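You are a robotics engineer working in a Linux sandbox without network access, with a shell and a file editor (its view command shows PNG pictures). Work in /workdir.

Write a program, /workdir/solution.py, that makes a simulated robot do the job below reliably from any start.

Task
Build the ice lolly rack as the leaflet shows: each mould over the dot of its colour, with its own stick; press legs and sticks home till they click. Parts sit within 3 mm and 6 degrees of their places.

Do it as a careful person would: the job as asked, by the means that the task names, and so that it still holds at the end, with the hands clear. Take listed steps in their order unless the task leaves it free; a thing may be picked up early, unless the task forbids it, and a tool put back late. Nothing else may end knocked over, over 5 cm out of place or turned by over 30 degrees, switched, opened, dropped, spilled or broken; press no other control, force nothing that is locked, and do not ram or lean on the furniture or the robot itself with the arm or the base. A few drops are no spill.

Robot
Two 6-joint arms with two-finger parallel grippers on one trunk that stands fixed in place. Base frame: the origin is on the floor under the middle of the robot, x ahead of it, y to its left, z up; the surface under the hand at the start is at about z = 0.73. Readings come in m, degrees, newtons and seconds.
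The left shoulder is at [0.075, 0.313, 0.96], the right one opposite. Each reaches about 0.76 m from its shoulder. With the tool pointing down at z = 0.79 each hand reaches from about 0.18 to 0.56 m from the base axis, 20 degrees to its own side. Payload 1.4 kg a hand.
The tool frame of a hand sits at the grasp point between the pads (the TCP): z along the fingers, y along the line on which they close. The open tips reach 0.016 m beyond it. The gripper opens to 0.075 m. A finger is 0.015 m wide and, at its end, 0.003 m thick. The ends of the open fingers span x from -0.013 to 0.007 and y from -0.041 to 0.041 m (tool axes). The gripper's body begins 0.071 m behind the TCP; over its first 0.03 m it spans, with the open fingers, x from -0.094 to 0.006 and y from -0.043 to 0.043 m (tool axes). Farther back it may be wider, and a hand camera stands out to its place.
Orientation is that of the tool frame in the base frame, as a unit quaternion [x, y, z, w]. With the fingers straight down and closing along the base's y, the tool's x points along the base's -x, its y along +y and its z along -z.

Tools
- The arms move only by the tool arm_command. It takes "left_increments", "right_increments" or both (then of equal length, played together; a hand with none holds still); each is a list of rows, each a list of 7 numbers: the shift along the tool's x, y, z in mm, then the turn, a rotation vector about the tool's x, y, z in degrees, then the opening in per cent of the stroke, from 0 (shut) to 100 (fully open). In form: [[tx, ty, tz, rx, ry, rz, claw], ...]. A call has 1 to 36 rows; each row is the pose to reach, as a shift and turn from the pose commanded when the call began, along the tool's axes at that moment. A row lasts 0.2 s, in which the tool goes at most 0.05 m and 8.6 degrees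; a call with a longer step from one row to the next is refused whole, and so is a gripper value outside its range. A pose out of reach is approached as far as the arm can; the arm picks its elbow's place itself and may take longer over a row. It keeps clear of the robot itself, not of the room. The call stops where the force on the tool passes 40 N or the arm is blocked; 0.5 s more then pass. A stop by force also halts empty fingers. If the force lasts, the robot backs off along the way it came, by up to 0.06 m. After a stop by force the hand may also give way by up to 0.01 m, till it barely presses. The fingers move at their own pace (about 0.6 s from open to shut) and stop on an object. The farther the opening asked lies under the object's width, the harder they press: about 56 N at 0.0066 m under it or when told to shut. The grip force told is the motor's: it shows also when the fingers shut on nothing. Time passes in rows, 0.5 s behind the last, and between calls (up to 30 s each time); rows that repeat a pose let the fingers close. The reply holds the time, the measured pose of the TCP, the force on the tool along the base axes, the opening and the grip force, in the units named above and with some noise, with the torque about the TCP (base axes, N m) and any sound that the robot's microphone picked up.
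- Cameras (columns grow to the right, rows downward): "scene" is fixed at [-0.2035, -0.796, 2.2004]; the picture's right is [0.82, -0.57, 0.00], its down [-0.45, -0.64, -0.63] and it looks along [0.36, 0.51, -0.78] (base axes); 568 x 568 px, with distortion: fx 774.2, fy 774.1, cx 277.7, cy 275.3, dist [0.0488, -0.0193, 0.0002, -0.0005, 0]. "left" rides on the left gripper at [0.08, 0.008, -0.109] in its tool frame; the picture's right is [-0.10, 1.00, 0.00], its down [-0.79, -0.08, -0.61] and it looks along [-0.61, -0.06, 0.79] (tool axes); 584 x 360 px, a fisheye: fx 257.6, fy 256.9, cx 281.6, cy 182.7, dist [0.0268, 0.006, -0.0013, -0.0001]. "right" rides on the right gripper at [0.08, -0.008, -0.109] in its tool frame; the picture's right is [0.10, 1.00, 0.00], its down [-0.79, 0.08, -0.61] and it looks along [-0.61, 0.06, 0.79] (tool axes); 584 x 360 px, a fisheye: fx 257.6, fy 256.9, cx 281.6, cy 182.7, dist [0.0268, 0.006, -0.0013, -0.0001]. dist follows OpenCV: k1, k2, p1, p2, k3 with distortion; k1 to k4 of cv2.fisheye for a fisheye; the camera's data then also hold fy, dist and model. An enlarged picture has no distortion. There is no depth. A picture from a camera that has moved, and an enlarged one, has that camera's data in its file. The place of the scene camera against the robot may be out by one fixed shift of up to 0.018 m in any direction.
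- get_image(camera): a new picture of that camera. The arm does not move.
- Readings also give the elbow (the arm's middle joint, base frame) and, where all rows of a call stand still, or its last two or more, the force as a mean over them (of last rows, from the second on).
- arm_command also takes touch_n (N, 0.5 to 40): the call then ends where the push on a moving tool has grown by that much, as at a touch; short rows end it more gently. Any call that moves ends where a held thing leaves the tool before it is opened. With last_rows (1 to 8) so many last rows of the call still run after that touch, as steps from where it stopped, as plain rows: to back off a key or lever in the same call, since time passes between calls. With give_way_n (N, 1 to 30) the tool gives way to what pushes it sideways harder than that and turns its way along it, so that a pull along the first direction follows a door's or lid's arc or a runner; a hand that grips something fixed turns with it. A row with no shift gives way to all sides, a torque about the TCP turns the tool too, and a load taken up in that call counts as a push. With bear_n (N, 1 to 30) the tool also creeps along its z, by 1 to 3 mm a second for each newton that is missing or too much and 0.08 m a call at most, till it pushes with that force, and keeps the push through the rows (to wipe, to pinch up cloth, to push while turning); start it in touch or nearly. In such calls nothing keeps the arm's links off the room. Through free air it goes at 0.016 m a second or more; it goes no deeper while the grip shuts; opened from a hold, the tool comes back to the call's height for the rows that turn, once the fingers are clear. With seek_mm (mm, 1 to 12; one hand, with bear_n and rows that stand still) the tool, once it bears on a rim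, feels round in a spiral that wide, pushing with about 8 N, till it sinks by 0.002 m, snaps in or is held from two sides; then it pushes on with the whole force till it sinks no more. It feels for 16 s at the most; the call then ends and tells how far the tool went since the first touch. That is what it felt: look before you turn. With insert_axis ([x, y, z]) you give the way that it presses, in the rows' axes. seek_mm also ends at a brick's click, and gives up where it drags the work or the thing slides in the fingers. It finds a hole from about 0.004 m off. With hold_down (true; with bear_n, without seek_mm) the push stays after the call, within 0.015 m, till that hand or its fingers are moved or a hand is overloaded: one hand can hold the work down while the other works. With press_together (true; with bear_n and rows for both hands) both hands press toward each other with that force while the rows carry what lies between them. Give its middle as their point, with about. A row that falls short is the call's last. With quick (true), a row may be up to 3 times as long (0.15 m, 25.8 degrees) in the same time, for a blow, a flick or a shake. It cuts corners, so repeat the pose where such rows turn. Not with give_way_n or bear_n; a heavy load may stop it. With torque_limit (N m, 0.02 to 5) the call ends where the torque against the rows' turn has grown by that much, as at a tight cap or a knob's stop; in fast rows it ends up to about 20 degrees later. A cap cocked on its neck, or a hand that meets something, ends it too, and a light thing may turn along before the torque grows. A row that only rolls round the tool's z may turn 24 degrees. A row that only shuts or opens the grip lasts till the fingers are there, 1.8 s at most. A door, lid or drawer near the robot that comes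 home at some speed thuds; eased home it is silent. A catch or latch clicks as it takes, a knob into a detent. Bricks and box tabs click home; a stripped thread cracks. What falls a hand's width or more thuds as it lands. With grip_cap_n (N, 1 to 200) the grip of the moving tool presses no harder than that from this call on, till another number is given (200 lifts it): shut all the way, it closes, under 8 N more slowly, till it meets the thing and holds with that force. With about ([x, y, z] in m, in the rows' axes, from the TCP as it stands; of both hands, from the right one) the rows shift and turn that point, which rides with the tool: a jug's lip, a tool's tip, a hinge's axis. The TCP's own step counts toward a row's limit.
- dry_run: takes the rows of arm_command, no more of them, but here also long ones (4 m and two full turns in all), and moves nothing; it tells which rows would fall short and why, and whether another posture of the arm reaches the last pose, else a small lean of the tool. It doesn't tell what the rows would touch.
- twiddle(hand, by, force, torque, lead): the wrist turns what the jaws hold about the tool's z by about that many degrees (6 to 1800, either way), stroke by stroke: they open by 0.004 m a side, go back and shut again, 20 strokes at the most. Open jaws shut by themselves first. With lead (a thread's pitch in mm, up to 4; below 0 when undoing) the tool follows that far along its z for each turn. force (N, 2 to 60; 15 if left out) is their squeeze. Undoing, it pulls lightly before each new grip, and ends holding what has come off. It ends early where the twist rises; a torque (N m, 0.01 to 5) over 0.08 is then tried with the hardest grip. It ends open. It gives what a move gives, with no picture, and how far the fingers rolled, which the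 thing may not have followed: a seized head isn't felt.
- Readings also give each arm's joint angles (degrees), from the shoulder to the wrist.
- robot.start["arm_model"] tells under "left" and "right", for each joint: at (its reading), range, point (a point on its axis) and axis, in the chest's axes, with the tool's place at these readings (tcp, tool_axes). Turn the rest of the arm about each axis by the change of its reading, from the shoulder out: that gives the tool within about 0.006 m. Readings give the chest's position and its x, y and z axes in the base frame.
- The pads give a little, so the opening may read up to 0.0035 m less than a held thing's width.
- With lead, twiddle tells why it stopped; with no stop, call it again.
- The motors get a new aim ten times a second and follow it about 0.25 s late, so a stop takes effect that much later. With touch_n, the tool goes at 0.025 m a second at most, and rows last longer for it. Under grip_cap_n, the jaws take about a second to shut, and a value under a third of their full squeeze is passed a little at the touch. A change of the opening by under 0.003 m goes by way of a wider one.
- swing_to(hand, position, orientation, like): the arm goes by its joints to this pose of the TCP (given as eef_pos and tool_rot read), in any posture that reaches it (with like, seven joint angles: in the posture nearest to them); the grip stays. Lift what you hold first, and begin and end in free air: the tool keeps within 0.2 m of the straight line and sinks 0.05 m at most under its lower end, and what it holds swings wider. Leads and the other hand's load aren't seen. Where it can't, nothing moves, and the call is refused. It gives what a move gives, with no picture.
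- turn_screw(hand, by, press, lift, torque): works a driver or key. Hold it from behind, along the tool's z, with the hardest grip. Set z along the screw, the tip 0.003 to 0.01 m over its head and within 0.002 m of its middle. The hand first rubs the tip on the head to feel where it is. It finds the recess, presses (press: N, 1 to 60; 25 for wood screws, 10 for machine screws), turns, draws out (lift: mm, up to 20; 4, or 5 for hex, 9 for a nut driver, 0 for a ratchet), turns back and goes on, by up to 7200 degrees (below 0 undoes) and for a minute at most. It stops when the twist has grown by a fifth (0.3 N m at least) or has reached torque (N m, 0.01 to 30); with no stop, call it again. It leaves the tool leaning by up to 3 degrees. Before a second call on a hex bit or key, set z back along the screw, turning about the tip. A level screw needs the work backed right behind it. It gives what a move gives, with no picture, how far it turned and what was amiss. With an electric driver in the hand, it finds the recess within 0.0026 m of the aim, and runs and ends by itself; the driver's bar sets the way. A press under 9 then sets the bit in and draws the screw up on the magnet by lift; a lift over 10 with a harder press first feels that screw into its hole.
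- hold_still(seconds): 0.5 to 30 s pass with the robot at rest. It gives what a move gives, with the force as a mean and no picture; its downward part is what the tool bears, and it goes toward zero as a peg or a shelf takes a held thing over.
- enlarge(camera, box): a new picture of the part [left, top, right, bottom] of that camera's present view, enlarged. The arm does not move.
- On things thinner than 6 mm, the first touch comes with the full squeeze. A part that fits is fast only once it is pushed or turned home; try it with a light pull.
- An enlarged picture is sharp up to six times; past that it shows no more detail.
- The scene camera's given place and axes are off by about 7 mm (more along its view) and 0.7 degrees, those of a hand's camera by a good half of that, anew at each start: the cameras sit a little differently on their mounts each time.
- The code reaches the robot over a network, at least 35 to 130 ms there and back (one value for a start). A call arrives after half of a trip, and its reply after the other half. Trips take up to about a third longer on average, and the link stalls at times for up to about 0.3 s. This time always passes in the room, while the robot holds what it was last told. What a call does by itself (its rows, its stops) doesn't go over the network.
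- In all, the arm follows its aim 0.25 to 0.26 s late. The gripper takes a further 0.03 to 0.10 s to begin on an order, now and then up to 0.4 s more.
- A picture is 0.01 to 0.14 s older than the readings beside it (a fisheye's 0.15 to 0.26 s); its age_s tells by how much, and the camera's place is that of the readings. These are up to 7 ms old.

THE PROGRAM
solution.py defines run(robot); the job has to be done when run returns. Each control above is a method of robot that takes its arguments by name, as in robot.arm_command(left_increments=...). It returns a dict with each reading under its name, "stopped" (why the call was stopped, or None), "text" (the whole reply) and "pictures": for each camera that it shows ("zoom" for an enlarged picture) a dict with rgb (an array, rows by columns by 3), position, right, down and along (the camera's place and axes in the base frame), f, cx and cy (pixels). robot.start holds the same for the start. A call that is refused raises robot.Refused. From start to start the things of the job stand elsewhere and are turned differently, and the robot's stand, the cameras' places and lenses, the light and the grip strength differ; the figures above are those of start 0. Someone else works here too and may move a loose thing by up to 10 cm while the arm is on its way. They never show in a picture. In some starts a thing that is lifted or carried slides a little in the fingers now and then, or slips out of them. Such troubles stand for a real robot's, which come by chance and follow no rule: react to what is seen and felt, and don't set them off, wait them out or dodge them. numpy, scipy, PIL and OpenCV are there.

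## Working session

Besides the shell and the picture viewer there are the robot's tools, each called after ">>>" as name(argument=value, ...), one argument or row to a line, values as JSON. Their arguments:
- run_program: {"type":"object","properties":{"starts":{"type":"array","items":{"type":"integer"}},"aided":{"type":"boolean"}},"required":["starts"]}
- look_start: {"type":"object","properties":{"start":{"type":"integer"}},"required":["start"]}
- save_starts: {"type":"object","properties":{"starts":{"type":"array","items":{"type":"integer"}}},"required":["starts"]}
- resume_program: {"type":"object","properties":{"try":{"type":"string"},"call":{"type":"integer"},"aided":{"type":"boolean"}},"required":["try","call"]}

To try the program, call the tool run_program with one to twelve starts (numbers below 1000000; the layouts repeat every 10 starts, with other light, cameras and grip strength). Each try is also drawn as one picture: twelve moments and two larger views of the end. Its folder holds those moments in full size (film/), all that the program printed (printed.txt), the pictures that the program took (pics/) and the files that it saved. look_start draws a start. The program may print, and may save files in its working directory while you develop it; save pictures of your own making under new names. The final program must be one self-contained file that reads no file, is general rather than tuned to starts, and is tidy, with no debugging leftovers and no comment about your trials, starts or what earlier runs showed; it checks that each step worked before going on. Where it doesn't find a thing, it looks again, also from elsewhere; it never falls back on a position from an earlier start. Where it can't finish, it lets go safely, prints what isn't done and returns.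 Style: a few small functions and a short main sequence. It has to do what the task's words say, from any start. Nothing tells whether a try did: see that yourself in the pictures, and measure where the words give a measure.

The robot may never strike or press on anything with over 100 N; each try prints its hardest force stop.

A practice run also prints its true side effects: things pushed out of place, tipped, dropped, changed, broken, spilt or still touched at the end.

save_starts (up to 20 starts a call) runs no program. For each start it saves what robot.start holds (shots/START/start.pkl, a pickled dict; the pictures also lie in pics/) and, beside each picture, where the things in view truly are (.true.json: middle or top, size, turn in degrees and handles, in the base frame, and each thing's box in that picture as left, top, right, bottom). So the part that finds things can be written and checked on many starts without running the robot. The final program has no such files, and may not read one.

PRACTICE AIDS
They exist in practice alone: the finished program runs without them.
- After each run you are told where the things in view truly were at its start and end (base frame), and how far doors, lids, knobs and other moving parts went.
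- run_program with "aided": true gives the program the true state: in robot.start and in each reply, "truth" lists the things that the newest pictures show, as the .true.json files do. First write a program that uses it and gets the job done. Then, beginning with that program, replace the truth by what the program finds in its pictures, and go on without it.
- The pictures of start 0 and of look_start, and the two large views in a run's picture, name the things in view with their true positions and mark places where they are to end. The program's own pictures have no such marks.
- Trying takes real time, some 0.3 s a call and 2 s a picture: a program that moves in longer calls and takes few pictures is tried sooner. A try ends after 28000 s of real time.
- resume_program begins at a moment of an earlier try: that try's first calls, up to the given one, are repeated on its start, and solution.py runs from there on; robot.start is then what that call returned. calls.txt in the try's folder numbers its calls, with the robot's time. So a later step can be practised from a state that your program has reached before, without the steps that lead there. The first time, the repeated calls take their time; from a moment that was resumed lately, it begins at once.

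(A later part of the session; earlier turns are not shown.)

```bash
cd /workdir && cat src/d_model.py src/e_fit.py
```

```text
# ---------------------------------------------------------------- the parts, the furniture and the robot's body

HOLE_Y = [100, 60, 20, -20, -60, -100]
DOT_X, SLOT_Y = -37.9, 137
BOARD_Z, TABLE_Z = -17, -28

# The room's frame lies in the middle of the rack base's top face, with x across it and the dots on the side of -x.
BASE = Shape([Block(-17, 0, (91.7, 303.6), radius=12.5)],
             rims=[ring((91.7, 303.6), 12.5, 0)],
             holes=[ring((58.4, 242.3), 7.7, 0)] + [ring((37, 9.1), 1, 0, (0, y)) for y in (SLOT_Y, -SLOT_Y)]
             + [ring((9.6, 9.6), 4.8, 0.5, (DOT_X, y)) for y in HOLE_Y])
PLATE = Shape([Block(-6, 0, (56, 298), radius=8.5)],
              rims=[ring((56, 298), 8.5, 0)],
              holes=[ring((40.7, 25.1), 5, 0, (0, y)) for y in HOLE_Y]
              + [ring((21.3, 9.7), 1, 0, (0, y)) for y in (SLOT_Y, -SLOT_Y)])
PAN = Shape([Block(0, 23, (56, 240), radius=7)], rims=[ring((56, 240), 7, 23)])
LEG = Shape([Block(-12, 0, (36, 8), radius=1), Block(0, 70, (56, 8), radius=1), Block(70, 84, (20, 8), radius=1)])
MOULD = Shape([Block(-65, -63, (32, 16), (34, 18), radius=6), Block(-63, 0, (34, 18), (40, 23.6), radius=6.5),
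               Block(0, 2.4, (48, 30), radius=7), Block(2.4, 15, (39.8, 23.9), radius=6)])
STICK = Shape([Block(-58, -5.8, (11.9, 2.6), radius=0.8), Block(-5.8, 0, (33, 17), radius=4),
               Block(0, 2.8, (46, 28), radius=7), Block(2.8, 36.3, (20, 9.6), radius=4),
               Block(36.3, 37.8, (20, 9.6), (18, 7.6), radius=3.5)])


def wooden_rack(x, side):
    posts = [box(x, sorted(side * np.array(y)), (BOARD_Z, 48)) for y in ((164, 170), (421, 427))]
    rails = [box(edge, sorted((side * 164, side * 427)), (39, 48)) for edge in ((x[0], x[0] + 8), (x[1] - 8, x[1]))]
    return posts + rails


GROUND = [(pose(), Shape([box((-230, 900), (-790, 900), (-80, TABLE_Z)), box((-190, 152), (-432, 432), (-40, BOARD_Z))]))]
WOODWORK = [(pose(), Shape(wooden_rack((77, 123), -1) + wooden_rack((74, 126), 1)
                           + [Block(BOARD_Z, -3, (62, 9), at=(-80, y + side)) for y in (255, 335) for side in (9.5, -9.5)]
                           + [Block(BOARD_Z, -3, (12, 28), at=(x, y)) for y in (255, 335) for x in (-105, -55)]
                           + [Block(BOARD_Z, -5, (70, 10), at=(-125, y)) for y in (120, -120)]))]
BASKETS = Shape([Block(TABLE_Z, 31, (360, 226), (386, 250), 14, (12, 602)), box((-150, 190), (510, 700), (31, 50)),
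                 box((380, 700), (-350, 350), (TABLE_Z, 70)), box((200, 380), (-210, 210), (TABLE_Z, 30))])
LEAFLET = (pose((0.16, 0, TABLE_Z / 1000), (0, 30, 0)), Shape([box((0, 15), (-212, 212), (0, 315))]))
PALE_THINGS = [(pose(), BASKETS), LEAFLET]
UNSEEN_PARTS = [(pose(), Shape([box((-200, 350), (-700, 600), (TABLE_Z, 85))]))]
STAND = Shape([box((-200, 160), (-420, 420), (810, 870)), box((-60, 60), (-60, 60), (870, 1700))])


def row_of_balls(a, b, radius):
    count = int(length(np.subtract(a, b)) / (1.5 * radius) + 1.8)
    return np.c_[np.linspace(a, b, count), np.full(count, radius)] / 1000


def finger_balls():
    """The finger on the side of +y, with the grip shut."""
    rows = []
    for z in (14.4, 11.5, 8, 4, -1, -7, -14, -22, -31, -41, -52):
        r = np.interp(z, (-50, -10, 16), (12.5, 4.5, 1.5))
        back = np.interp(z, (-50, -38, -22, 16), (-97, -56, -37, -3))
        rows.append(row_of_balls((7 - r, r, z), (back + r, r, z), r))
    return np.vstack(rows)


FINGER = finger_balls()
PALM = np.vstack([row_of_balls((-3, y, -75), (-89, y, -75), 14) for y in (-33, -11, 11, 33)]
                 + [row_of_balls((-44, 0, -100), (-44, 0, -190), 32), row_of_balls((-84, 0, -97), (-84, 0, -97), 20)])
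CAMERA = {hand: np.vstack([row_of_balls((-10, 0, -124), (70, 7 * side, -124), 8), [(*TCP_TO_CAMERA + 0.009 * side * Y, 0.018)]])
          for hand, side in SIDE.items()}
LINK_BALLS = {1: row_of_balls((0, 0, 110), (0, 0, 264), 50), 2: row_of_balls((0, 0, 55), (245, 0, 60), 48),
              4: row_of_balls((-10, 0, 0), (80, 0, 0), 37)}


def carry_balls(T, balls):
    centres = carry(T, balls[..., :3])
    return np.concatenate([centres, np.broadcast_to(balls[..., 3:], centres.shape[:-1] + (1,))], -1)


def finger_pair(opening):
    """The balls of both fingers for an opening, or for each of several."""
    finger = FINGER + np.asarray(opening)[..., None, None] * (0, 0.5, 0, 0)
    return np.concatenate([finger, finger * (1, -1, 1, 1)], -2)


# ---------------------------------------------------------------- fitting shapes to pictures

def outline(view, shape, T, things=()):
    """The shape's edge points in this picture (in the room, in pixels, their normals) and how many more are covered."""
    eye = view.T[:3, 3]
    points, along, out = shape.edges(carry(inv(T), eye))
    points = carry(T, points)
    keep = view.shows(points, view.pixels(points))
    covered = hidden(things, eye, points[keep])
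    keep[keep] = ~covered
    points, along, out = points[keep], along[keep] @ T[:3, :3].T, out[keep] @ T[:3, :3].T
    pixels = view.pixels(points)
    normal = unit(view.pixels(points + 1e-4 * along) - pixels)[:, ::-1] * (1, -1)
    normal *= np.sign(((view.pixels(points + 1e-4 * out) - pixels) * normal).sum(1, keepdims=True))
    return points, pixels, normal, covered.sum()


def nearest_edges(view, look, pixels, normal, reach):
    """How far along each normal the picture has an edge with that look on its inner side, and if it has one."""
    steps = np.arange(-reach - 2, reach + 3)
    line = pixels[:, None] + steps[:, None] * normal[:, None]
    rgb, like = sample(view.smooth, line), sample(view.likeness(look), line)
    slope = np.linalg.norm(rgb[:, 3:-1] - rgb[:, 1:-3], axis=2)
    drop = (like[:, :-4] - like[:, 4:]).clip(0)
    if look == "grey":
        drop += 0.3 * like[:, :-4] * ramp(slope, 5, 20)
    score = np.sqrt(slope) * drop * np.exp(-0.7 * (steps[2:-2] / reach) ** 2)
    peak = (slope[:, 1:-1] >= slope[:, :-2]) & (slope[:, 1:-1] > slope[:, 2:])
    k, i = np.argmax(score[:, 1:-1] * peak, 1) + 1, np.arange(len(pixels))
    before, top, after = slope[i, k - 1], slope[i, k], slope[i, k + 1]
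    offset = k - reach + 0.5 * (after - before) / np.maximum(2 * top - before - after, 1e-3)
    return offset, peak[i, k - 1] & (top > 5) & (drop[i, k] > 0.08)


class Match(NamedTuple):
    """A pose, the share of the outline that pictures show there, its covariance in mm and degrees, and the pictures' shifts."""
    pose: np.ndarray
    score: float
    doubt: np.ndarray = np.eye(6) * 1e4
    shifts: np.ndarray = ()

    def blur(self, points):
        """How unsure the worst of some points in the room is."""
        moves = (carry(self.pose @ SMALL_STEPS @ inv(self.pose), points) - points) / 0.01
        return np.sqrt(np.einsum("ipk,ij,jpk->p", moves, self.doubt, moves).max())


SMALL_STEPS = np.array([nudge(step) for step in 0.01 * np.eye(6)])
CAMERA_DOUBT, OUTLINE_DOUBT = 0.0006, 0.0007


def fit(shape, look, T, views, spread, reach=0.006, things=()):
    """Move the pose T till the shape's outline lies on the edges in the pictures, each of which may shift a little.

    spread is how far it may be off: mm and degrees along and about its own axes, or a covariance.
    """
    scales = np.array([view.f[0] / length(carry(T, shape.middle) - view.T[:3, 3]) for view in views])
    prior = block_diag(inv(np.diag(np.square(spread, dtype=float)) if np.ndim(spread) == 1 else spread),
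                       np.diag(np.repeat(CAMERA_DOUBT * scales, 2) ** -2))
    start, shifts = T, np.zeros((len(views), 2))
    for width in (reach, reach, reach / 2, reach / 2, reach / 4, reach / 4, 0, 0):
        rows, seen, met = [], 0, 0
        for view, scale, shift, which in zip(views, scales, shifts, np.eye(len(views))):
            points, pixels, normal, covered = outline(view, shape, T, things)
            seen += len(points) + 0.2 * covered
            if len(points) < 10:
                continue
            span = int(np.clip(max(width, 2 * OUTLINE_DOUBT) * scale, 3, 60))
            offset, found = nearest_edges(view, look, pixels + shift, normal, span)
            slope = ((view.pixels(carry(T @ SMALL_STEPS @ inv(T), points)) - pixels) * normal).sum(2).T / 0.01
            noise = np.full(len(offset), max(span / 4, 0.6))
            rows.append(np.c_[slope, np.kron(which, normal), offset, noise][found])
            met += (found & (np.abs(offset) < max(1.0, OUTLINE_DOUBT * scale))).sum()
        if sum(map(len, rows)) < 10:
            return Match(start, 0.0)
        J, miss, noise = np.split(np.vstack(rows), [-2, -1], axis=1)
        drift, step = np.r_[step_of(inv(start) @ T), shifts.ravel()], np.zeros(len(prior))
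        for _ in range(5):
            weight = 0.15 / (noise ** 2 + (miss - J @ step[:, None]) ** 2)
            doubt = inv(J.T @ (J * weight) + prior)
            step = doubt @ ((J * weight * miss).sum(0) - prior @ drift)
        T, shifts = T @ nudge(step[:6]), shifts + step[6:].reshape(-1, 2)
    return Match(T, met / seen, doubt[:6, :6], shifts)


def evidence(look, views, grid):
    """How much each point of a grid has that look, on average over the pictures that show it."""
    flat = grid.reshape(grid.shape[0], -1, 3)
    total, count = 0, 0.2
    for view in views:
        pixels = view.pixels(flat)
        shown = view.shows(flat, pixels)
        total, count = total + shown * sample(view.likeness(look), pixels), count + shown
    return (total / count).reshape(grid.shape[:3])


def lattice(low, high, cell):
    return np.stack(np.meshgrid(*(np.arange(a, b + cell / 2, cell) for a, b in zip(low, high)), indexing="ij"), -1)


def hot_spots(look, views, low, high, count):
    """The places in a box round which most has that look."""
    grid = lattice(low, high, 0.008)
    volume = evidence(look, views, grid) ** 3
    heat = ndimage.gaussian_filter(volume, 1) - ndimage.gaussian_filter(volume, (4, 4, 1))
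    peaks = (heat == ndimage.maximum_filter(heat, 9)) & (heat > 0.003)
    if len(grid) > 20:
        peaks[[0, -1]] = False
    return grid[peaks][np.argsort(-heat[peaks])[:count]]


def guesses(shape, look, views, turns, low, high, count, things=(), cell=0.005):
    """The poses, with the shape's middle in a box and one of the turns, that suit the pictures best."""
    if shape.rim:
        points, out = (column[thinned(shape.rim[0], 0.014)] for column in shape.rim)
    else:
        points, out = shape.skin(shape.radius / 5)
    halo = points + 0.006 * out
    probes = np.vstack([points - 0.003 * out, halo if shape.rim else halo[shape.distance(halo) > 0.004]])
    weights = np.where(np.arange(len(probes)) < len(points), 1 / len(points), -0.7 / (len(probes) - len(points)))
    turns = turns @ pose(-shape.middle)
    offsets = np.rint(carry(turns, probes) / cell).astype(int)
    before, after = offsets.min((0, 1)).clip(None, 0), offsets.max((0, 1)).clip(0)
    spots = lattice((0, 0, 0), np.rint(np.subtract(high, low) / cell), 1).reshape(-1, 3).astype(int)
    volume = evidence(look, views, lattice(before, spots[-1] + after, 1) * cell + low).astype(np.float32)
    stride = np.array(volume.strides) // volume.itemsize
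    volume, index = volume.ravel(), (spots - before) @ stride
    keep = np.argsort(-ndimage.uniform_filter(volume[index].reshape(spots[-1] + 1), 3).ravel())
    keep = keep if shape.rim else keep[:int(4e7 / offsets[..., 0].size)]
    spots, index = spots[keep], index[keep]
    scores = np.array([weights.astype(np.float32) @ volume[index + steps[:, None]] for steps in offsets @ stride])
    best = np.unravel_index(np.argsort(-scores.ravel())[:4000], scores.shape)
    poses, found = shifted(turns[best[0]], spots[best[1]] * cell + low), []
    if things:
        hover = clearance(carry_balls(poses, shape.balls), things, most=0.01)
        poses = poses[(hover > -0.0085) & (hover < 0.008)]
    while len(poses) and len(found) < count:
        found.append(poses[0])
        marks = carry(poses, shape.solids[0].box)
        apart = [length(marks[:, order] - marks[0]).max(1) for order in (range(8), (6, 7, 4, 5, 2, 3, 0, 1))]
        poses = poses[np.minimum(*apart) > 0.018]
    return found


def best_fit(shape, look, starts, views, spread, things=(), reaches=(0.008,), enough=0.9):
    """The best of the fits from several first guesses."""
    best = Match(None, -1.0)
    for T in starts:
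        for reach in reaches:
            best = better(best, fit(shape, look, T, views, spread, reach, things))
            if best.score > enough:
                return best
    return best


def better(first, second):
    return second if second.score > first.score else first
```

```bash
cd /workdir && cat src/f_arm.py src/g_room.py
```

```text
# ---------------------------------------------------------------- one arm, placed in the room by its own camera

class Trouble(Exception):
    """A step that did not work."""


class NoWay(Trouble):
    """A move that can't be planned."""


STROKE, PLAY = 0.075, 0.1
# An arm's errors: six joint offsets, six joints' give under weight, the shoulder's pose and the camera's pose.
USUAL_ERRORS = np.r_[[0] * 6, 0, 0.045, 0.025, 0.35, 0.7, 0.7, 0, 0, 0, 0, -1, 0, [0] * 6]
ERROR_SPREAD = np.r_[1, 1, 1, 3, 3, 3, 0.01, 0.01, 0.01, 0.08, 0.12, 0.3, 30, 30, 10, 0.7, 0.7, 5, [4] * 3, [0.4] * 3]


class Arm:
    def __init__(self, room, hand):
        self.room, self.hand = room, hand
        self.errors, self.sightings, self.white = USUAL_ERRORS, [], np.full(3, 230, np.float32)
        self.opening, self.load, self.in_hand = STROKE, None, None
        start = room.robot.start
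        self.aim, self.swivel = tool_of(hand, start), joints_of(hand, start)[0]
        self.mount = inv(self.aim) @ camera_of(start["pictures"][hand])
        self.fisheye = View(start["pictures"][hand], pose())

    # ---- where the arm is

    @property
    def read(self):
        """The joint angles as the motors tell them."""
        reply = self.room.reply
        return (joints_of(self.hand, reply) + inverse(self.hand, tool_of(self.hand, reply))[0]) / 2

    @property
    def geared(self):
        """The angles read, but for the first joint, which trails its motor by the play of its gear."""
        return np.r_[self.swivel, self.read[1:]]

    def slack(self, q, errors):
        """What the joints' errors, their give and their play add to the angles."""
        torques = weight_torques(self.hand, q)
        return errors[:6] + errors[6:12] * torques + PLAY * np.tanh(torques / 0.05) * (0, 0, 0, 1, 1, 0)

    def footing(self, errors):
        """The robot's frame in the room, as this arm's shoulder has it."""
        shoulder = pose(SHOULDER[self.hand])
        return self.room.robot_pose @ shoulder @ nudge(errors[12:18]) @ inv(shoulder)

    def camera_at(self, read, errors):
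        return self.footing(errors) @ forward(self.hand, read + self.slack(read, errors)) @ self.mount @ nudge(errors[18:])

    @property
    def q(self):
        """The true joint angles, with what the gears give under the arm's weight and its push."""
        read = self.read
        return self.geared + self.slack(read, self.errors) - self.errors[6:12] * (inverse(self.hand, self.aim)[0] - read) / JOINT_GIVE

    @property
    def tool(self):
        return self.tool_at(self.q)

    @property
    def width(self):
        return self.room.reply[self.hand + "_opening"]

    def tool_at(self, q):
        return self.footing(self.errors) @ forward(self.hand, q)

    def solve(self, T):
        """The joint angles for tool poses in the room, and how many degrees they have to spare."""
        return inverse(self.hand, inv(self.footing(self.errors)) @ T, self.errors[:6])

    def calibrate(self):
        """Fit the arm's errors to all the camera poses from which it has seen the base."""
        read, seen, weight = (np.array(column) for column in zip(*self.sightings))

        def misses(x):
            off = step_of(self.camera_at(read, USUAL_ERRORS + x * ERROR_SPREAD) @ inv(seen))
            return np.r_[(weight @ off[..., None]).ravel(), x]

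        x = least_squares(misses, (self.errors - USUAL_ERRORS) / ERROR_SPREAD, loss="soft_l1", f_scale=3).x
        self.errors = USUAL_ERRORS + x * ERROR_SPREAD

    def balls(self, q=None, opening=None):
        """The arm's body as balls, for one posture or several."""
        q = self.q if q is None else q
        frames = self.footing(self.errors) @ np.array(link_frames(self.hand, q))
        fingers = finger_pair(self.width if opening is None else opening)
        return np.concatenate([carry_balls(frames[-1], fingers), carry_balls(frames[-1], np.vstack([PALM, CAMERA[self.hand]]))]
                              + [carry_balls(frames[k], balls) for k, balls in LINK_BALLS.items()], -2)

    @property
    def other(self):
        return next(arm for arm in self.room.arms if arm is not self)

    @property
    def stand(self):
        return [(self.footing(self.errors), STAND)]

    def room_for(self, q, most=0.03):
        """How far the arm and what it holds keep from everything else in these postures."""
        balls = self.balls(q, max(self.opening, self.width))
        if self.load:
            balls = np.concatenate([balls, carry_balls(self.tool_at(q) @ self.in_hand, self.load.shape.balls)], -2)
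        return clearance(balls, self.room.things(self.load) + self.stand, self.other.balls(), most)

    # ---- moves

    def command(self, aims):
        """Send the motors through poses of the tool that lie a row apart."""
        claw = 100 * np.clip(self.opening / STROKE, 0, 1)
        for k in range(0, len(aims), 18):
            rows = [[round(float(value), 3) for value in (*row, claw)] for row in step_of(inv(self.aim) @ aims[k:k + 18])]
            reply = self.room.call("arm_command", **{self.hand + "_increments": rows})
            self.aim = self.aim @ nudge(rows[-1][:6])
            way, end = inverse(self.hand, aims[k:k + 18])[0][:, 0], self.read[0]
            for angle in (*way[np.abs(way - end) > 0.5], end):
                self.swivel = np.clip(self.swivel, angle - PLAY, angle + PLAY)
            if reply["stopped"] or "out of reach" in reply["text"]:
                note("STOPPED", self.hand, reply["stopped"], self.width)
                self.take_aim()
                if self.load and self.opening == 0 and self.width < 0.001:
                    self.lose()
                raise Trouble(f"the {self.hand} arm was stopped: {reply['stopped']}") if reply["stopped"] else NoWay(
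                    f"the {self.hand} arm falls short")

    def take_aim(self):
        """Count the next moves from where the arm is, so that it keeps the lag that it has."""
        self.aim = tool_of(self.hand, self.room.reply)

    def lose(self):
        """Note that the load has fallen, and look for it under the hand next."""
        part, self.load = self.load, None
        T = self.tool @ self.in_hand
        part.pose, part.score = shifted(T, -carry(T, part.shape.middle) * Z), 0.0
        raise Trouble(f"the {part.name} has left the hand")

    def follow(self, postures):
        """Go through postures that lie a row apart."""
        aims = forward(self.hand, postures - self.slack(postures - self.slack(postures, self.errors), self.errors))
        self.command(np.vstack([line(a, b, 0.045, 8.4) for a, b in zip([self.aim, *aims], [*aims, aims[-1]])]))

    def trace(self, poses, step=0.01):
        """Move the tool straight from pose to pose."""
        corners = [self.tool, *poses]
        self.follow(self.solve(np.vstack([line(a, b, step) for a, b in zip(corners, corners[1:])]))[0])

    def settle(self, T, within):
        """Make up for the joints' friction, so that the tool gets to a pose. Tells if nothing is in its way."""
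        for _ in range(4):
            if gap(self.tool, T)[0] > 0.006:
                return False
            self.take_aim()
            if gap(self.tool, T)[0] < within:
                break
            self.trace([T])
        return True

    def push(self, T, point, force, rows):
        """Aim so far beyond the pose T that, held up there, a point of the tool's frame pushes with a force."""
        q, aim = self.solve(T)[0], inverse(self.hand, self.aim)[0]
        torques = push_torques(self.hand, q, point, force @ self.footing(self.errors)[:3, :3])
        self.follow(np.linspace(aim + self.slack(aim, self.errors), q + (JOINT_GIVE + self.errors[6:12]) * torques, rows + 1)[1:])

    def set_opening(self, opening):
        self.opening = min(opening, STROKE)
        self.command(np.array([self.aim] * 3))

    def sweep(self, a, b):
        """Postures, a row apart, along the straight way of the joints."""
        way = np.linspace(a, b, int(np.abs(b - a).max()) + 2)
        far, angle = gap(*(forward(self.hand, part) for part in (way[:-1], way[1:])))
        rows = np.r_[0, np.cumsum(np.maximum(far / 0.028, angle / 7).clip(0.1))]
        share = np.interp(np.linspace(0, rows[-1], int(rows[-1]) + 2), rows, np.linspace(0, 1, len(way)))
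        return a + share[1:, None] * (b - a)

    def route(self, goal, margin):
        """Postures that lead to the goal without touching anything, by two turning points at the most."""
        start = self.q
        ends = np.array([start, goal])
        end_room, end_place = self.room_for(ends, margin), self.tool_at(ends)[:, :3, 3]
        end_spare = self.solve(self.tool_at(ends))[1].min()

        def clear(a, b):
            way = np.linspace(a, b, 2 * len(self.sweep(a, b)) + 1)
            poses = self.tool_at(way)
            least = np.minimum((end_room - 0.003 + 0.15 * cdist(poses[:, :3, 3], end_place)).min(1), margin)
            return self.solve(poses)[1].min() > min(end_spare - 0.5, 2) and all(self.room_for(way, margin) >= least)

        if clear(start, goal):
            return [goal]
        random = self.room.random
        points = np.linspace(start, goal, 600) + random.normal(size=(600, 6)) * random.uniform(5, 45, (600, 1))
        points = points[self.solve(self.tool_at(points))[1] > 5]
        points = points[(self.room_for(points, margin) >= margin) & (points > JOINT_MIN + 8).all(1)
                        & (points < JOINT_MAX - 8).all(1) & (points[:, 2] > 30)]
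        firsts, lasts = [], []
        for point in points[np.argsort(cdist(points, ends).sum(1))][:120]:
            first, last = clear(start, point), clear(point, goal)
            if first and last:
                return [point, goal]
            firsts, lasts = firsts + [point] * first, lasts + [point] * last
        for first, last in sorted(((a, b) for a in firsts for b in lasts), key=lambda ab: length(ab[0] - ab[1]))[:80]:
            if clear(first, last):
                return [first, last, goal]
        raise NoWay(f"the {self.hand} arm finds no free way")

    def travel(self, goal, margin=0.02):
        """Go through free air to a posture."""
        corners = [self.q] + self.route(goal, margin)
        self.follow(np.vstack([self.sweep(a, b) for a, b in zip(corners, corners[1:])]))
        if gap(self.tool, self.tool_at(goal))[0] > 0.015:
            raise Trouble(f"something holds the {self.hand} arm back")
        self.take_aim()

    def park(self):
        goal = np.array([55 * SIDE[self.hand], -20, 100, 80, 0, 0.0])
        if np.abs(self.q - goal).max() > 10:
            self.travel(goal)

    # ---- looking

    def look(self, points=None):
        """A picture by the hand's camera: all of it, or enlarged round some points."""
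        self.room.call("hold_still", seconds=0.5)
        if points is None:
            picture = self.room.call("get_image", camera=self.hand)["pictures"][self.hand]
        else:
            pixels, size = self.fisheye.lens(carry(inv(self.camera_at(self.geared, self.errors)), points)), self.fisheye.size
            low, high = pixels.min(0).clip(0, size - 60), pixels.max(0)
            frame = [int(value) for value in (*low, *high.clip(low + 60, size))]
            picture = self.room.call("enlarge", camera=self.hand, box=frame)["pictures"]["zoom"]
        return self.view_of(picture)

    def view_of(self, picture):
        return View(picture, self.camera_at(self.geared, self.errors), np.vstack([self.balls(), self.other.balls()]), self.white)

    def lookouts(self, middle, distances, margin, steepness, stray=0.0):
        """Free postures with the camera aimed at a point past the fingers, and the camera's places.

        stray is how far to the sides of the picture the point may be.
        """
        random, turns = self.room.random, np.tile(ANY_TURNS, (3, 1, 1))
        sight = unit(CLEAR_SIGHT + stray * random.uniform(-1, 1, (len(turns), 3)) * (0.3, 1, 0))
        sight = (turns[:, :3, :3] @ sight[..., None])[..., 0]
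        turns, sight = (column[sight[:, 2] < -steepness] for column in (turns, sight))
        eyes = middle - sight * random.uniform(*distances, (len(turns), 1))
        q, spare = self.solve(shifted(turns, eyes - turns[:, :3, :3] @ self.mount[:3, 3]))
        keep = random.permutation(np.flatnonzero(spare > 6))[:600]
        keep = keep[self.room_for(q[keep], margin) >= margin] if len(keep) else keep
        return q[keep], eyes[keep]


ANY_TURNS = np.array([pose(turn=R) for R in Rotation.random(9000, 1).as_matrix()])
CLEAR_SIGHT = unit(np.array([-0.28, 0, 1]))


# ---------------------------------------------------------------- the workplace

class Room:
    """The robot, its arms and the parts, all in the frame that the rack's base has at the start."""

    def __init__(self, robot):
        self.robot, self.reply, self.random = robot, robot.start, np.random.default_rng(0)
        self.robot_pose, self.fixed, self.parts, self.clicks = pose(), [], [], 0
        self.arms = [Arm(self, hand) for hand in SIDE]

    def call(self, name, **arguments):
        try:
            reply = getattr(self.robot, name)(**arguments)
        except self.robot.Refused as refusal:
            raise Trouble(f"{name} was refused: {refusal}") from refusal
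        self.reply = {**self.reply, **reply}
        heard = " ".join(line for line in reply["text"].splitlines() if line.startswith("heard"))
        self.clicks += heard.count("snap") - heard.count("pop")
        return self.reply

    @property
    def missing_clicks(self):
        """How many of the parts in place have not clicked, or have popped out again."""
        return sum(part.done and part.kind.clicks for part in self.parts) - self.clicks

    def things(self, *but):
        """Everything that stands in the room or is held, as (pose, shape)."""
        for arm in self.arms:
            if arm.load:
                arm.load.pose = arm.tool @ arm.in_hand
        return self.fixed + [(part.pose, part.shape) for part in self.parts if part.pose is not None and part not in but]

    def move_rack(self, change):
        """Shift the base and all that sits on it, keeping it level."""
        base = change @ self.parts[0].pose
        for part in self.parts:
            if part.done:
                part.pose = pose(base[:3, 3], (0, 0, turn_of(base)[2])) @ part.seat


def base_in(view, low, high, degrees):
    """The pose of the base in a picture, how much of its outline shows there, and how sure the pose is."""
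    starts = guesses(BASE, "white", [view], spin(2, np.arange(-degrees, degrees + 1, 3)), low, high, 8)
    starts = [T @ pose((0, y, 0)) for y in (0, 0.03, -0.03) for T in starts]
    return best_fit(BASE, "white", starts, [view], [25, 25, 25, 6, 6, 6], reaches=(0.008, 0.016))


def find_base(room):
    """Put the room's frame on the base, looking from several places if need be."""
    room.fixed = [(pose(), Shape([box((0, 1000), (-1000, 1000), (600, 860))]))]
    for x, y in ((0.33, 0.0), (0.3, 0.15), (0.38, 0.07)):
        for arm in room.arms:
            with contextlib.suppress(NoWay):
                arm.other.park()
                arm.travel(arm.solve(pose((x, y * SIDE[arm.hand], 1.02)) @ spin(1, -20) @ POINTING_DOWN)[0])
                T, score, *_ = base_in(arm.look(), (0.25, -0.3, 0.75), (0.65, 0.3, 0.75), 45)
                note("find base", score)
                if score > 0.7:
                    room.robot_pose = inv(pose((*T[:2, 3], 0.758), (0, 0, turn_of(T)[2])))
                    room.fixed = GROUND + WOODWORK + PALE_THINGS + UNSEEN_PARTS
                    return
    raise Trouble("the rack's base is not to be seen")


def sight_base(arm, wider):
    """Look at the base from where the hand is, and add that to the arm's calibration."""
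    view = arm.look(BASE.corners + wider * np.sign(BASE.corners))
    match = best_fit(BASE, "white", [pose()], [view], [25, 25, 25, 6, 6, 6], reaches=(0.008, 0.016))
    if match.score < 0.9:
        match = better(match, base_in(view, (-0.06, -0.06, -0.009), (0.06, 0.06, -0.009), 12))
    note("sight", arm.hand, match.score, step_of(match.pose))
    if match.score > 0.75:
        doubt = match.doubt + np.diag([0, 0, 0.2, 0.05, 0.05, 0.05]) ** 2
        arm.sightings.append((arm.geared, inv(match.pose) @ view.T, np.linalg.cholesky(inv(doubt)).T))
        arm.calibrate()
        arm.white = np.median(sample(view.smooth, view.pixels(carry(match.pose, ring((75, 255), 8, 0)[0]))[None])[0], 0)


def calibrate_arm(arm, count=11):
    """Look at the base from postures that differ as much as can be."""
    arm.other.park()
    tried = []
    while len(arm.sightings) < count:
        known = len(arm.sightings) > 2
        q, _ = arm.lookouts(np.zeros(3), (0.24, 0.36), 0.06 if known else 0.09, 0.6 if known else 0.9)
        if not len(q) or len(tried) > 2 * count:
            raise Trouble(f"the {arm.hand} camera does not get enough good pictures of the base")
        tried.append(q[cdist(q, tried).min(1).argmax() if known else length(q - arm.q).argmin() if not tried
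                       else np.abs(cdist(q, tried).min(1) - 50).argmin()])
        with contextlib.suppress(NoWay):
            arm.travel(tried[-1], 0.06)
            sight_base(arm, 0.015 if known else 0.04)


def survey(arm):
    """Pictures from above of the arm's half of the table."""
    arm.other.park()
    arm.set_opening(0.004)
    views = []
    for k, y in enumerate((0.03, 0.22, 0.4) if arm.hand == "left" else (-0.05, -0.23, -0.41, -0.59)):
        for x in (-0.11, 0.05, 0.2)[::(-1) ** k]:
            middle = np.array([x, y, BOARD_Z / 1000])
            q, eyes = arm.lookouts(middle, (0.28, 0.34), 0.04, 0.45)
            if len(q):
                with contextlib.suppress(NoWay):
                    arm.travel(q[np.argmin(length(q - arm.q) / 600 + length(unit(eyes - middle) - Z))], 0.04)
                    views.append(arm.look())
    return views


def dot_colours(views):
    """The colours of the dots on the base, from its +y end on."""
    dots = np.array([[[(DOT_X + dx, y + dy, 0) for dx in (-2, 0, 2) for dy in (-2, 0, 2)] for y in HOLE_Y]]) / 1000
    votes = np.array([evidence(colour, showing(views, np.zeros(3), 0.45), dots)[0].mean(1) for colour in COLOURS])
    return [list(COLOURS)[k] for k in linear_sum_assignment(-votes.T)[1]]
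```

```bash
cd /workdir && cat src/h_find.py src/i_plan.py src/j_parts.py
```

```text
# ---------------------------------------------------------------- finding the parts

def attitudes(tilts, rolls, step):
    return np.array([spin(2, yaw) @ spin(0, tilt) @ spin(2, roll) for tilt in tilts
                     for roll in (rolls if tilt % 180 else [0]) for yaw in range(0, 360 if tilt % 180 else 180, step)])


LYING_FLAT = attitudes([0], [0], 3)
ANY_WAY_UP = attitudes((0, 18, 65, 85, 104, 122, 180), (0, 45, 90, 135), 15)
TABLE_LOW, TABLE_HIGH = np.array([-0.21, -0.74, -0.022]), np.array([0.32, 0.475, 0.04])


def showing(views, point, within=0.6):
    """The pictures that have a point in them, nearest first."""
    views = [view for view in views if (np.abs(view.pixels(point) / view.size - 0.5) < 0.55).all()
             and length(point - view.T[:3, 3]) < within]
    return sorted(views, key=lambda view: length(point - view.T[:3, 3]))


def recognise(room, part, views, low=TABLE_LOW, high=TABLE_HIGH):
    """The best match for a part that rests on something inside a box."""
    shape, things, best = part.shape, room.things(part), Match(None, 0.0)
    alike = [(other.pose, other.shape) for other in room.parts if other is not part and other.pose is not None
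             and (other.look == part.look or part.look not in COLOURS)] + ([] if part.look in COLOURS else PALE_THINGS)
    blotted = [view.without(alike).without(things[len(GROUND):], part.look) for view in views]
    for spot in [None] if shape.rim else hot_spots(part.look, blotted, low, high, 6):
        if shape.rim:
            starts = guesses(shape, part.look, blotted, LYING_FLAT, (*low[:2], -0.017), (*high[:2], -0.003), 6, things, 0.007)
        else:
            corners = (*spot[:2] - 0.03, low[2]), (*spot[:2] + 0.03, high[2])
            starts = guesses(shape, part.look, showing(blotted, spot), ANY_WAY_UP, *corners, 9, things)
        for T in starts:
            match = fit(shape, part.look, T, showing(views, carry(T, shape.middle))[:7], [10, 10, 10, 12, 12, 12], 0.008, things)
            hover = clearance(carry_balls(match.pose[None], shape.balls), things)[0]
            best = better(best, match._replace(score=match.score * ramp(abs(hover), 0.02, 0.006)))
        if best.score > 0.62:
            break
    return best


def refit(room, part, views, spread):
    """The best match near the pose that the part is thought to have. A leg may be the other way up."""
    match = fit(part.shape, part.look, part.pose, views, [spread] * 6, 0.006, room.things(part))
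    if part.shape is LEG:
        flipped = fit(LEG, part.look, match.pose @ pose((0, 0, 0.07), (180, 0, 0)), views, [spread] * 6, 0.006, room.things(part))
        return flipped if flipped.score > match.score + 0.05 else match
    return match


def find_parts(room, views, high=TABLE_HIGH):
    """Find in pictures of the whole table each loose part that is not where it was."""
    loose = sorted((part for part in room.parts if not part.done), key=lambda part: (part.look not in COLOURS, -part.shape.radius))
    for part in loose:
        if part.pose is not None and refit(room, part, showing(views, carry(part.pose, part.shape.middle))[:7], 4).score < 0.45:
            part.pose, part.score = None, 0.0
    for least in (0.45, 0.25):
        for part in loose:
            if part.score < 0.65:
                T, part.score, *_ = recognise(room, part, views, high=high)
                part.pose = T if part.score > least else None


def widened(points, by):
    return points + by * unit(points - points.mean(0))


def close_views(arm, points, but=None, margin=0.02, steepness=0.5, taken=()):
    """Enlarged pictures of some points, one by one, from directions that differ from each other and from those taken."""
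    middle, things, other = (points.min(0) + points.max(0)) / 2, arm.room.things(but), arm.other.balls()
    size = length(points - middle).max()
    lookouts = arm.lookouts(middle, (0.15 + 0.6 * size, 0.27 + 0.6 * size), margin, steepness, max(0.6 - 3 * size, 0))
    q, eyes = (column[:200] for column in lookouts)
    sights, marks = unit(eyes - middle), points[thinned(points, size / 3)] + 0.003 * Z
    cost = np.array([4 * (hidden(things, eye, marks, 0) | shaded(other, eye, marks)).mean() for eye in eyes])
    cost += 3 * (sights[:, 2] - 0.72) ** 2 + 3 * length(eyes - middle)
    used = [unit(view.T[:3, 3] - middle) for view in taken]
    for _ in range(8 if len(q) else 0):
        k = np.argmin(cost + length(q - arm.q) / 300 + sum(2 * (sights @ sight) ** 4 for sight in used))
        cost[k] += 3
        with contextlib.suppress(NoWay):
            arm.travel(q[k])
            used.append(sights[k])
            yield arm.look(widened(points, 0.015))


def nearer_arm(room, point):
    """The arm on the side of a point, with the other one out of its way and its fingers out of its sight."""
    arm = room.arms[int(carry(inv(room.robot_pose), point)[1] < 0)]
    arm.other.park()
    if arm.opening > 0.03:
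        arm.set_opening(0.02)
    return arm


def inspect(room, part):
    """Look at a part from close by, and round there if it isn't where it was. Tells if it was found."""
    shape, middle = part.shape, carry(part.pose, part.shape.middle)
    arm = nearer_arm(room, middle)
    views = list(islice(close_views(arm, shape.points(part.pose), part), 2))
    match = refit(room, part, views, 7)
    note("inspect", match.score, step_of(inv(part.pose) @ match.pose), view=views[0] if views else None, draw=[(match.pose, shape)])
    for reach, enough in ((0.02, 0.75), (0.13, 0.55)):
        if match.score < enough and views:
            if reach > 0.1:
                views += islice(close_views(arm, middle + 0.11 * np.c_[OCTAGON, np.zeros(8)], part), 3)
            low, high = np.maximum(middle - reach, TABLE_LOW), middle + (reach, reach, 0.03)
            match = better(match, recognise(room, part, views, low, high))
            note("inspect wider", reach, match.score, view=views[-1], draw=[(match.pose, shape)])
    part.pose, part.score = match[:2] if match.score > 0.5 else (None, 0.0)
    return part.pose is not None


def locate(room, part):
    """Make sure where a loose part is, looking over the whole table if need be."""
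    if part.pose is None or not inspect(room, part):
        find_parts(room, survey(room.arms[0]) + survey(room.arms[1]), TABLE_HIGH + 0.07 * Z)
        if part.pose is None or not inspect(room, part):
            raise Trouble(f"the {part.name} is not to be seen")


def find_rack(arm):
    """Look for the rack round the place where it was."""
    room, base = arm.room, arm.room.parts[0]
    views = list(islice(close_views(arm, BASE.points(base.pose, 0.08), base, steepness=0.7), 3))
    middle, reach, best = carry(base.pose, BASE.middle), (0.11, 0.11, 0), Match(None, 0.0)
    turns = spin(2, turn_of(base.pose)[2] + np.arange(-45, 46, 3))
    for T in [base.pose] + guesses(BASE, "white", views, turns, middle - reach, middle + reach, 12) if views else []:
        on_it = [(T @ part.seat, part.shape) for part in room.parts[1:] if part.done]
        best = better(best, fit(BASE, "white", T, views, [20, 20, 1, 0.2, 0.2, 6], 0.012, on_it))
    note("find rack", best.score, view=views[0] if views else None, draw=[(best.pose, BASE)] if best.score else [])
    if best.score > 0.5:
        room.move_rack(best.pose @ inv(base.pose))


def sight_seat(room, onto, views):
    """Measure where a part of the rack is, and shift the pictures so that they agree on it. Tells if it is there."""
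    starts = [onto.pose @ pose((x, y, 0)) for x, y in [(0, 0), *(0.009 * OCTAGON)]]
    spread = [4, 4, 1, 0.05, 0.05, 0.5 if onto.shape.rim else 0.05]
    match = best_fit(onto.shape, onto.look, starts, views, spread, room.things(onto), (0.006,), 0.6)
    for view in views: note("onto", match.score, step_of(inv(onto.pose) @ match.pose), np.ravel(match.shifts), view=view, draw=[(match.pose, onto.shape)])
    if match.score > 0.4:
        room.move_rack(match.pose @ inv(onto.pose))
        for view, shift in zip(views, match.shifts):
            view.centre = view.centre + shift
    return match.score > 0.4


# ---------------------------------------------------------------- grips

HALF_TURNS = spin(2, [0, 180])
PAD_POINT = np.array([0.001, 0, 0.010])


def pad_points():
    """Points (x, z) on a finger's inner face, counted from the pad's point in mm, and which of them are sure to hold."""
    x, z = lattice((-59, -39), (7, 15), 2).reshape(-1, 2).T
    inside = x - np.interp(z, (-38, -22, 16), (-56, -37, -3))
    return (np.c_[x, z] - 1000 * PAD_POINT[::2])[inside >= 0], ((inside >= 2) & (x <= 5) & (z <= 13) & (z > -12))[inside >= 0]


def hand_balls(T, opening):
    """The balls of either gripper alone."""
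    return np.concatenate([carry_balls(T, finger_pair(opening)), carry_balls(T, np.vstack([PALM, *CAMERA.values()]))], -2)


def backed(T, by):
    """The tool pose T drawn back along the fingers."""
    return T @ pose((0, 0, -by))


class Grips:
    """The ways to grip a shape.

    A grip is seven numbers: the axis of closing (0 for y, 1 for x), which way round the hand is, the place of
    the pads on that face (two, in mm), the angle from which the fingers come, and two angles of skew.
    """

    def __init__(self, shape, random):
        self.shape, (self.pad, self.firm) = shape, pad_points()
        self.low = np.floor(1000 * shape.corners.min(0)).astype(int) - 3
        high = np.ceil(1000 * shape.corners.max(0)).astype(int) + 3
        solid = np.array([shape.distance(slab / 1000) < 1e-5 for slab in lattice(self.low, high, 1)])
        self.faces = [solid.sum(1), solid.sum(0)]
        spots = [(axis, *(cell + self.low[[axis, 2]])) for axis, face in enumerate(self.faces)
                 for cell in np.argwhere((face > 0) & (face < 64))]
        axis, u, z = np.array(spots)[random.integers(len(spots), size=12000)].T
        numbers = np.c_[axis, random.integers(2, size=len(u)), u, z, random.uniform(0, 360, len(u)), 0 * u, 0 * u]
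        T, width, cost = self.make(numbers)
        keep = np.flatnonzero(cost < 1.5)[:4000]
        for by in (0, 0.02, 0.05):
            keep = keep[clearance(hand_balls(backed(T[keep], by), width[keep] + 0.012), [(pose(), shape)]) > 0.002]
        self.numbers = numbers[keep]
        best = keep[np.argsort(cost[keep])]
        best = best[thinned(np.c_[numbers[best, :2] * 99, numbers[best, 2:4] / (shape.radius * 400), numbers[best, 4] / 15], 1)]
        self.T, self.width, self.cost, self.shared = T[best], width[best], cost[best], {}

    def make(self, numbers):
        """The tool poses in the shape's frame, the widths gripped and the costs."""
        axis, flip, u, z, angle, roll, yaw = numbers.T
        square = shifted(spin(1, angle) @ spin(2, 180 * flip), np.c_[u, 0 * u, z] / 1000)
        covered = np.rint(self.pad @ np.swapaxes(square[:, :3:2, :3:2], 1, 2) + np.c_[u, z][:, None]).astype(int)
        most, least = np.zeros((2,) + covered.shape[:2])
        for k, face in enumerate(self.faces):
            cells = tuple(np.moveaxis((covered[axis == k] - self.low[[k, 2]]).clip(0, np.array(face.shape) - 1), -1, 0))
            most[axis == k], least[axis == k] = ndimage.maximum_filter(face, 3)[cells], face[cells]
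        width = most.max(1)
        touch = (least >= width[:, None] - 2) & (least > 0) & self.firm
        count = touch.sum(1) + 1e-6
        spread = np.sqrt((touch @ (self.pad ** 2).sum(1) / count - ((touch @ self.pad / count[:, None]) ** 2).sum(1)).clip(0.01))
        lever = length((touch[..., None] * covered).sum(1) / count[:, None] / 1000 - (0, self.shape.middle[2]))
        skew = np.hypot(roll, yaw)
        cost = 2.5 / count + (0.5 + 2 * lever * self.shape.radius / 0.003) / spread + (skew / 25) ** 2 + (skew > 28) * 9 + (width > 63) * 9
        T = spin(2, 90 * axis) @ square @ spin(0, roll) @ spin(2, yaw) @ pose(-PAD_POINT)
        return T, (width - 0.5) / 1000, cost

    def beside(self, grip, width):
        """The cost of each grip for a second hand, while one hand has the part by this grip."""
        key = grip.round(4).tobytes()
        if key not in self.shared:
            first = np.vstack([hand_balls(grip, width), hand_balls(grip, width + 0.011), hand_balls(backed(grip, 0.025), width + 0.011)])
            free, space = np.arange(len(self.T)), np.full(len(self.T), 0.012)
            for by, wider in ((0, 0.011), (0, 0), (0.025, 0.011)):
                second = hand_balls(backed(self.T[free], by), self.width[free] + wider)
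                space[free] = np.minimum(space[free], clearance(second, [], first, 0.012))
                free = free[space[free] > 0.003]
            self.shared[key] = np.where(space > 0.003, 1.5 + self.cost + 0.005 / space.clip(0.003), 99)
        return self.shared[key]


def opening_for(width, numbers):
    return np.minimum(width + 0.011 + 0.0005 * np.hypot(numbers[..., 5], numbers[..., 6]), STROKE)


def tightness(spare, space):
    """The cost of a posture near the joints' ends or near an obstacle; over 10 where it can't be taken."""
    lack = (1.5 - spare).clip(0) / 3 + (0.001 - space).clip(0) * 1000
    return np.where(lack > 0, 10 + lack, (3 / spare.clip(1) + 0.003 / space.clip(0.001) - 0.3).clip(0))


def pose_costs(arm, T, opening, things):
    """The cost of each of several tool poses."""
    q, spare = arm.solve(T)
    space, able = np.full(len(T), -0.03), np.flatnonzero(spare > -20)
    if len(able):
        balls = arm.balls(q[able], np.broadcast_to(opening, len(T))[able])
        space[able] = clearance(balls, things + arm.stand, most=0.015)
    return tightness(spare, space)


def place_costs(arm, part, grips, width):
    """For each of the part's two ways round and each grip, the cost of putting it in its place."""
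    costs, things = [], arm.room.things(part)
    for turn in HALF_TURNS:
        T = part.goal @ turn @ grips
        cost = 0.8 * (1 + T[:, 2, 2]) + ramp(arm.solve(T)[0][:, 2], 60, 30) + pose_costs(arm, T, width + 0.008, things)
        for other, opening in ((shifted(T, (part.kind.entry + 0.02) * Z), width), (backed(T, 0.04), width + 0.008)):
            able = cost < 10
            more = pose_costs(arm, other[able], np.broadcast_to(opening, len(T))[able], things)
            cost[able] += np.where(more < 10, 0.3 * more, more)
        costs.append(cost)
    return np.array(costs)


def pick_grips(arm, part, things):
    """Grips with which the arm can take hold of the part, and their costs, cheapest first."""
    grips, random = part.kind.grips, arm.room.random
    tried = np.tile(grips.numbers, (3, 1))
    tried[len(grips.numbers):, 5:] = random.normal(0, 12, (2 * len(grips.numbers), 2))
    numbers, costs = np.zeros((0, 7)), np.zeros(0)
    for scale in (1.5, 1.5, 1, 1, 0.6, 0.6, 0.3):
        T, width, cost = grips.make(tried)
        T, spare = part.pose @ T, arm.solve(part.pose @ T)[1]
        keep = np.flatnonzero((cost < 3) & (spare > -20) & (T[:, 2, 2] < 0.3))[:2500]
        if not len(keep):
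            break
        opening = opening_for(width[keep], tried[keep])
        cost = cost[keep] + pose_costs(arm, T[keep], opening, things + [(part.pose, part.shape)])
        numbers, costs = np.vstack([numbers, tried[keep]]), np.r_[costs, cost]
        order = np.argsort(costs)
        order = order[np.sort(thinned(numbers[order, :5] / (0.1, 0.1, 400 * part.shape.radius, 400 * part.shape.radius, 20), 1))][:80]
        numbers, costs = numbers[order], costs[order]
        tried = numbers[np.minimum(*random.integers(len(numbers), size=(2, 500)))]
        tried = tried + scale * random.normal(size=tried.shape) * (0, 0, 2, 2, 5, 5, 5)
    return numbers, costs


def onward_costs(arm, part):
    """The cost of bringing the part to its place once the arm has it, for each grip, with one handover at the most."""
    grips = part.kind.grips
    own, others = (place_costs(hand, part, grips.T, grips.width).min(0) for hand in (arm, arm.other))
    best = np.argsort(others + grips.cost)[:120:3]
    passed = [grips.beside(grips.T[k], grips.width[k]) - grips.cost + grips.cost[k] + others[k] for k in best]
    return np.minimum(own, np.min(passed, 0))


def meeting(giver, grip, width):
    """A pose in the air at which the giver's load can be taken with a grip, or None."""
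    room, taker, part = giver.room, giver.other, giver.load
    places = carry(room.robot_pose, room.random.uniform((0.2, -0.22, 0.86), (0.46, 0.22, 1.08), (3, len(ANY_TURNS), 3)))
    poses = shifted(ANY_TURNS, places)[places[..., 0] > -0.15]
    ends = [(giver, inv(giver.in_hand), 0), (taker, grip, 0), (taker, grip, 0.06), (giver, inv(giver.in_hand), 0.05)]
    for arm, T, by in ends:
        poses = poses[arm.solve(backed(poses @ T, by))[1] > 5]
    postures = [arm.solve(backed(poses @ T, by)) for arm, T, by in ends]
    cost = sum(3 / spare + ramp(q[:, 2], 60, 30) for q, spare in postures) + 4 * poses[:, 2, 3]
    cost += length(postures[0][0] - giver.q) / 300 + ramp(np.abs(carry(inv(part.goal), poses[:, :3, 3])[:, 0]), 0.1, 0.06)
    things = room.things(part)
    for k in np.argsort(cost)[:150]:
        given, taken, coming, going = (arm.balls(q[k], wide) for (arm, _, _), (q, _), wide in zip(
            ends, postures, np.array([giver.width, width, width, giver.width]) + 0.011))
        bodies = np.vstack([given, taken, coming, going, carry_balls(poses[k], part.shape.balls)])
        apart = min(clearance(a[None, 2 * len(FINGER):], [], b[2 * len(FINGER):])[0] for a, b in ((given, taken), (given, coming), (going, taken)))
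        if apart > 0.015 and clearance(bodies[None], things + giver.stand)[0] > 0.025:
            return poses[k]


# ---------------------------------------------------------------- the kinds of parts

class Kind:
    """A shape, the ways to grip it, and how it goes into its place (lengths given in mm).

    entry is how far it goes down in all, and snug how much of that is a close fit. nose is the height in the shape
    at which that fit begins, and span how far it reaches along y. The part is set down a little aside of its place
    and with a tilt (degrees about x and y); taps are the shifts with which that is tried, one after the other.
    """

    def __init__(self, name, shape, look, entry=0, snug=0, nose=0, span=0, aside=(0, 0), tilt=(0, 0), taps=((0, 0),), clicks=False):
        self.name, self.shape, self.look, self.tilt, self.clicks = name, shape, look, np.array(tilt), clicks
        self.entry, self.snug, self.nose, self.span = entry / 1000, snug / 1000, nose / 1000 * Z, span / 1000
        self.aside, self.taps = np.array(aside) / 1000, np.insert(np.array(taps) / 1000, 2, 0, axis=1)

    def grips(self):
        return Grips(self.shape, np.random.default_rng(0))


class Part:
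    """A part, its seat in the base's frame, and the part that it goes onto."""

    def __init__(self, kind, onto=None, y=0, z=0, colour=None):
        self.kind, self.shape, self.look = kind, kind.shape, colour or kind.look
        self.name = f"{colour} {kind.name}" if colour else kind.name
        self.onto, self.seat = onto, pose((0, y / 1000, z / 1000))
        self.pose, self.score, self.done, self.clicked, self.failures = None, 0.0, False, False, 0

    @property
    def goal(self):
        return self.onto.goal @ inv(self.onto.seat) @ self.seat if self.onto else self.pose

    @property
    def surroundings(self):
        """Points of the part that this one goes onto, near its place."""
        own, under = self.shape.points(self.goal), self.onto.shape.points(self.onto.pose)
        return under[(cdist(under[:, :2], own[:, :2]).min(1) < 0.03) & (under[:, 2] > under[:, 2].max() - 0.02)]


def leaflet_steps(colours):
    """The parts for each step of the leaflet, given the colours of the dots."""
    base = Part(Kind("base", BASE, "white"))
    base.pose, base.score, base.done = pose(), 1.0, True
    pan = Kind("pan", PAN, "grey", 11, 11, 0, 115, (3.5, 3.5), (1, 5))
    leg = Kind("leg", LEG, "grey", 10, 10, -12, 0, (3.5, 3), (8, 5), clicks=True)
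    plate = Part(Kind("plate", PLATE, "white", 14, 14, -6, SLOT_Y, (4, 0), (0, -6.5), ((0, 0), (0, 1.2), (0, -1.2))), base, 0, 78)
    mould = Kind("mould", MOULD, None, 65)
    stick = Kind("stick", STICK, None, 58, 5.8, -5.8, taps=((0, 0), (0, 1.6), (0, -1.6), (1.8, 0), (-1.8, 0)), clicks=True)
    moulds = [Part(mould, plate, y, 78.5, colour) for y, colour in zip(HOLE_Y, colours)]
    sticks = [Part(stick, onto, y, 93.5, onto.look) for y, onto in zip(HOLE_Y, moulds)]
    return [[base], [Part(pan, base, 0, -11)], [Part(leg, base, y, 2) for y in (SLOT_Y, -SLOT_Y)], [plate], moulds, sticks]
```

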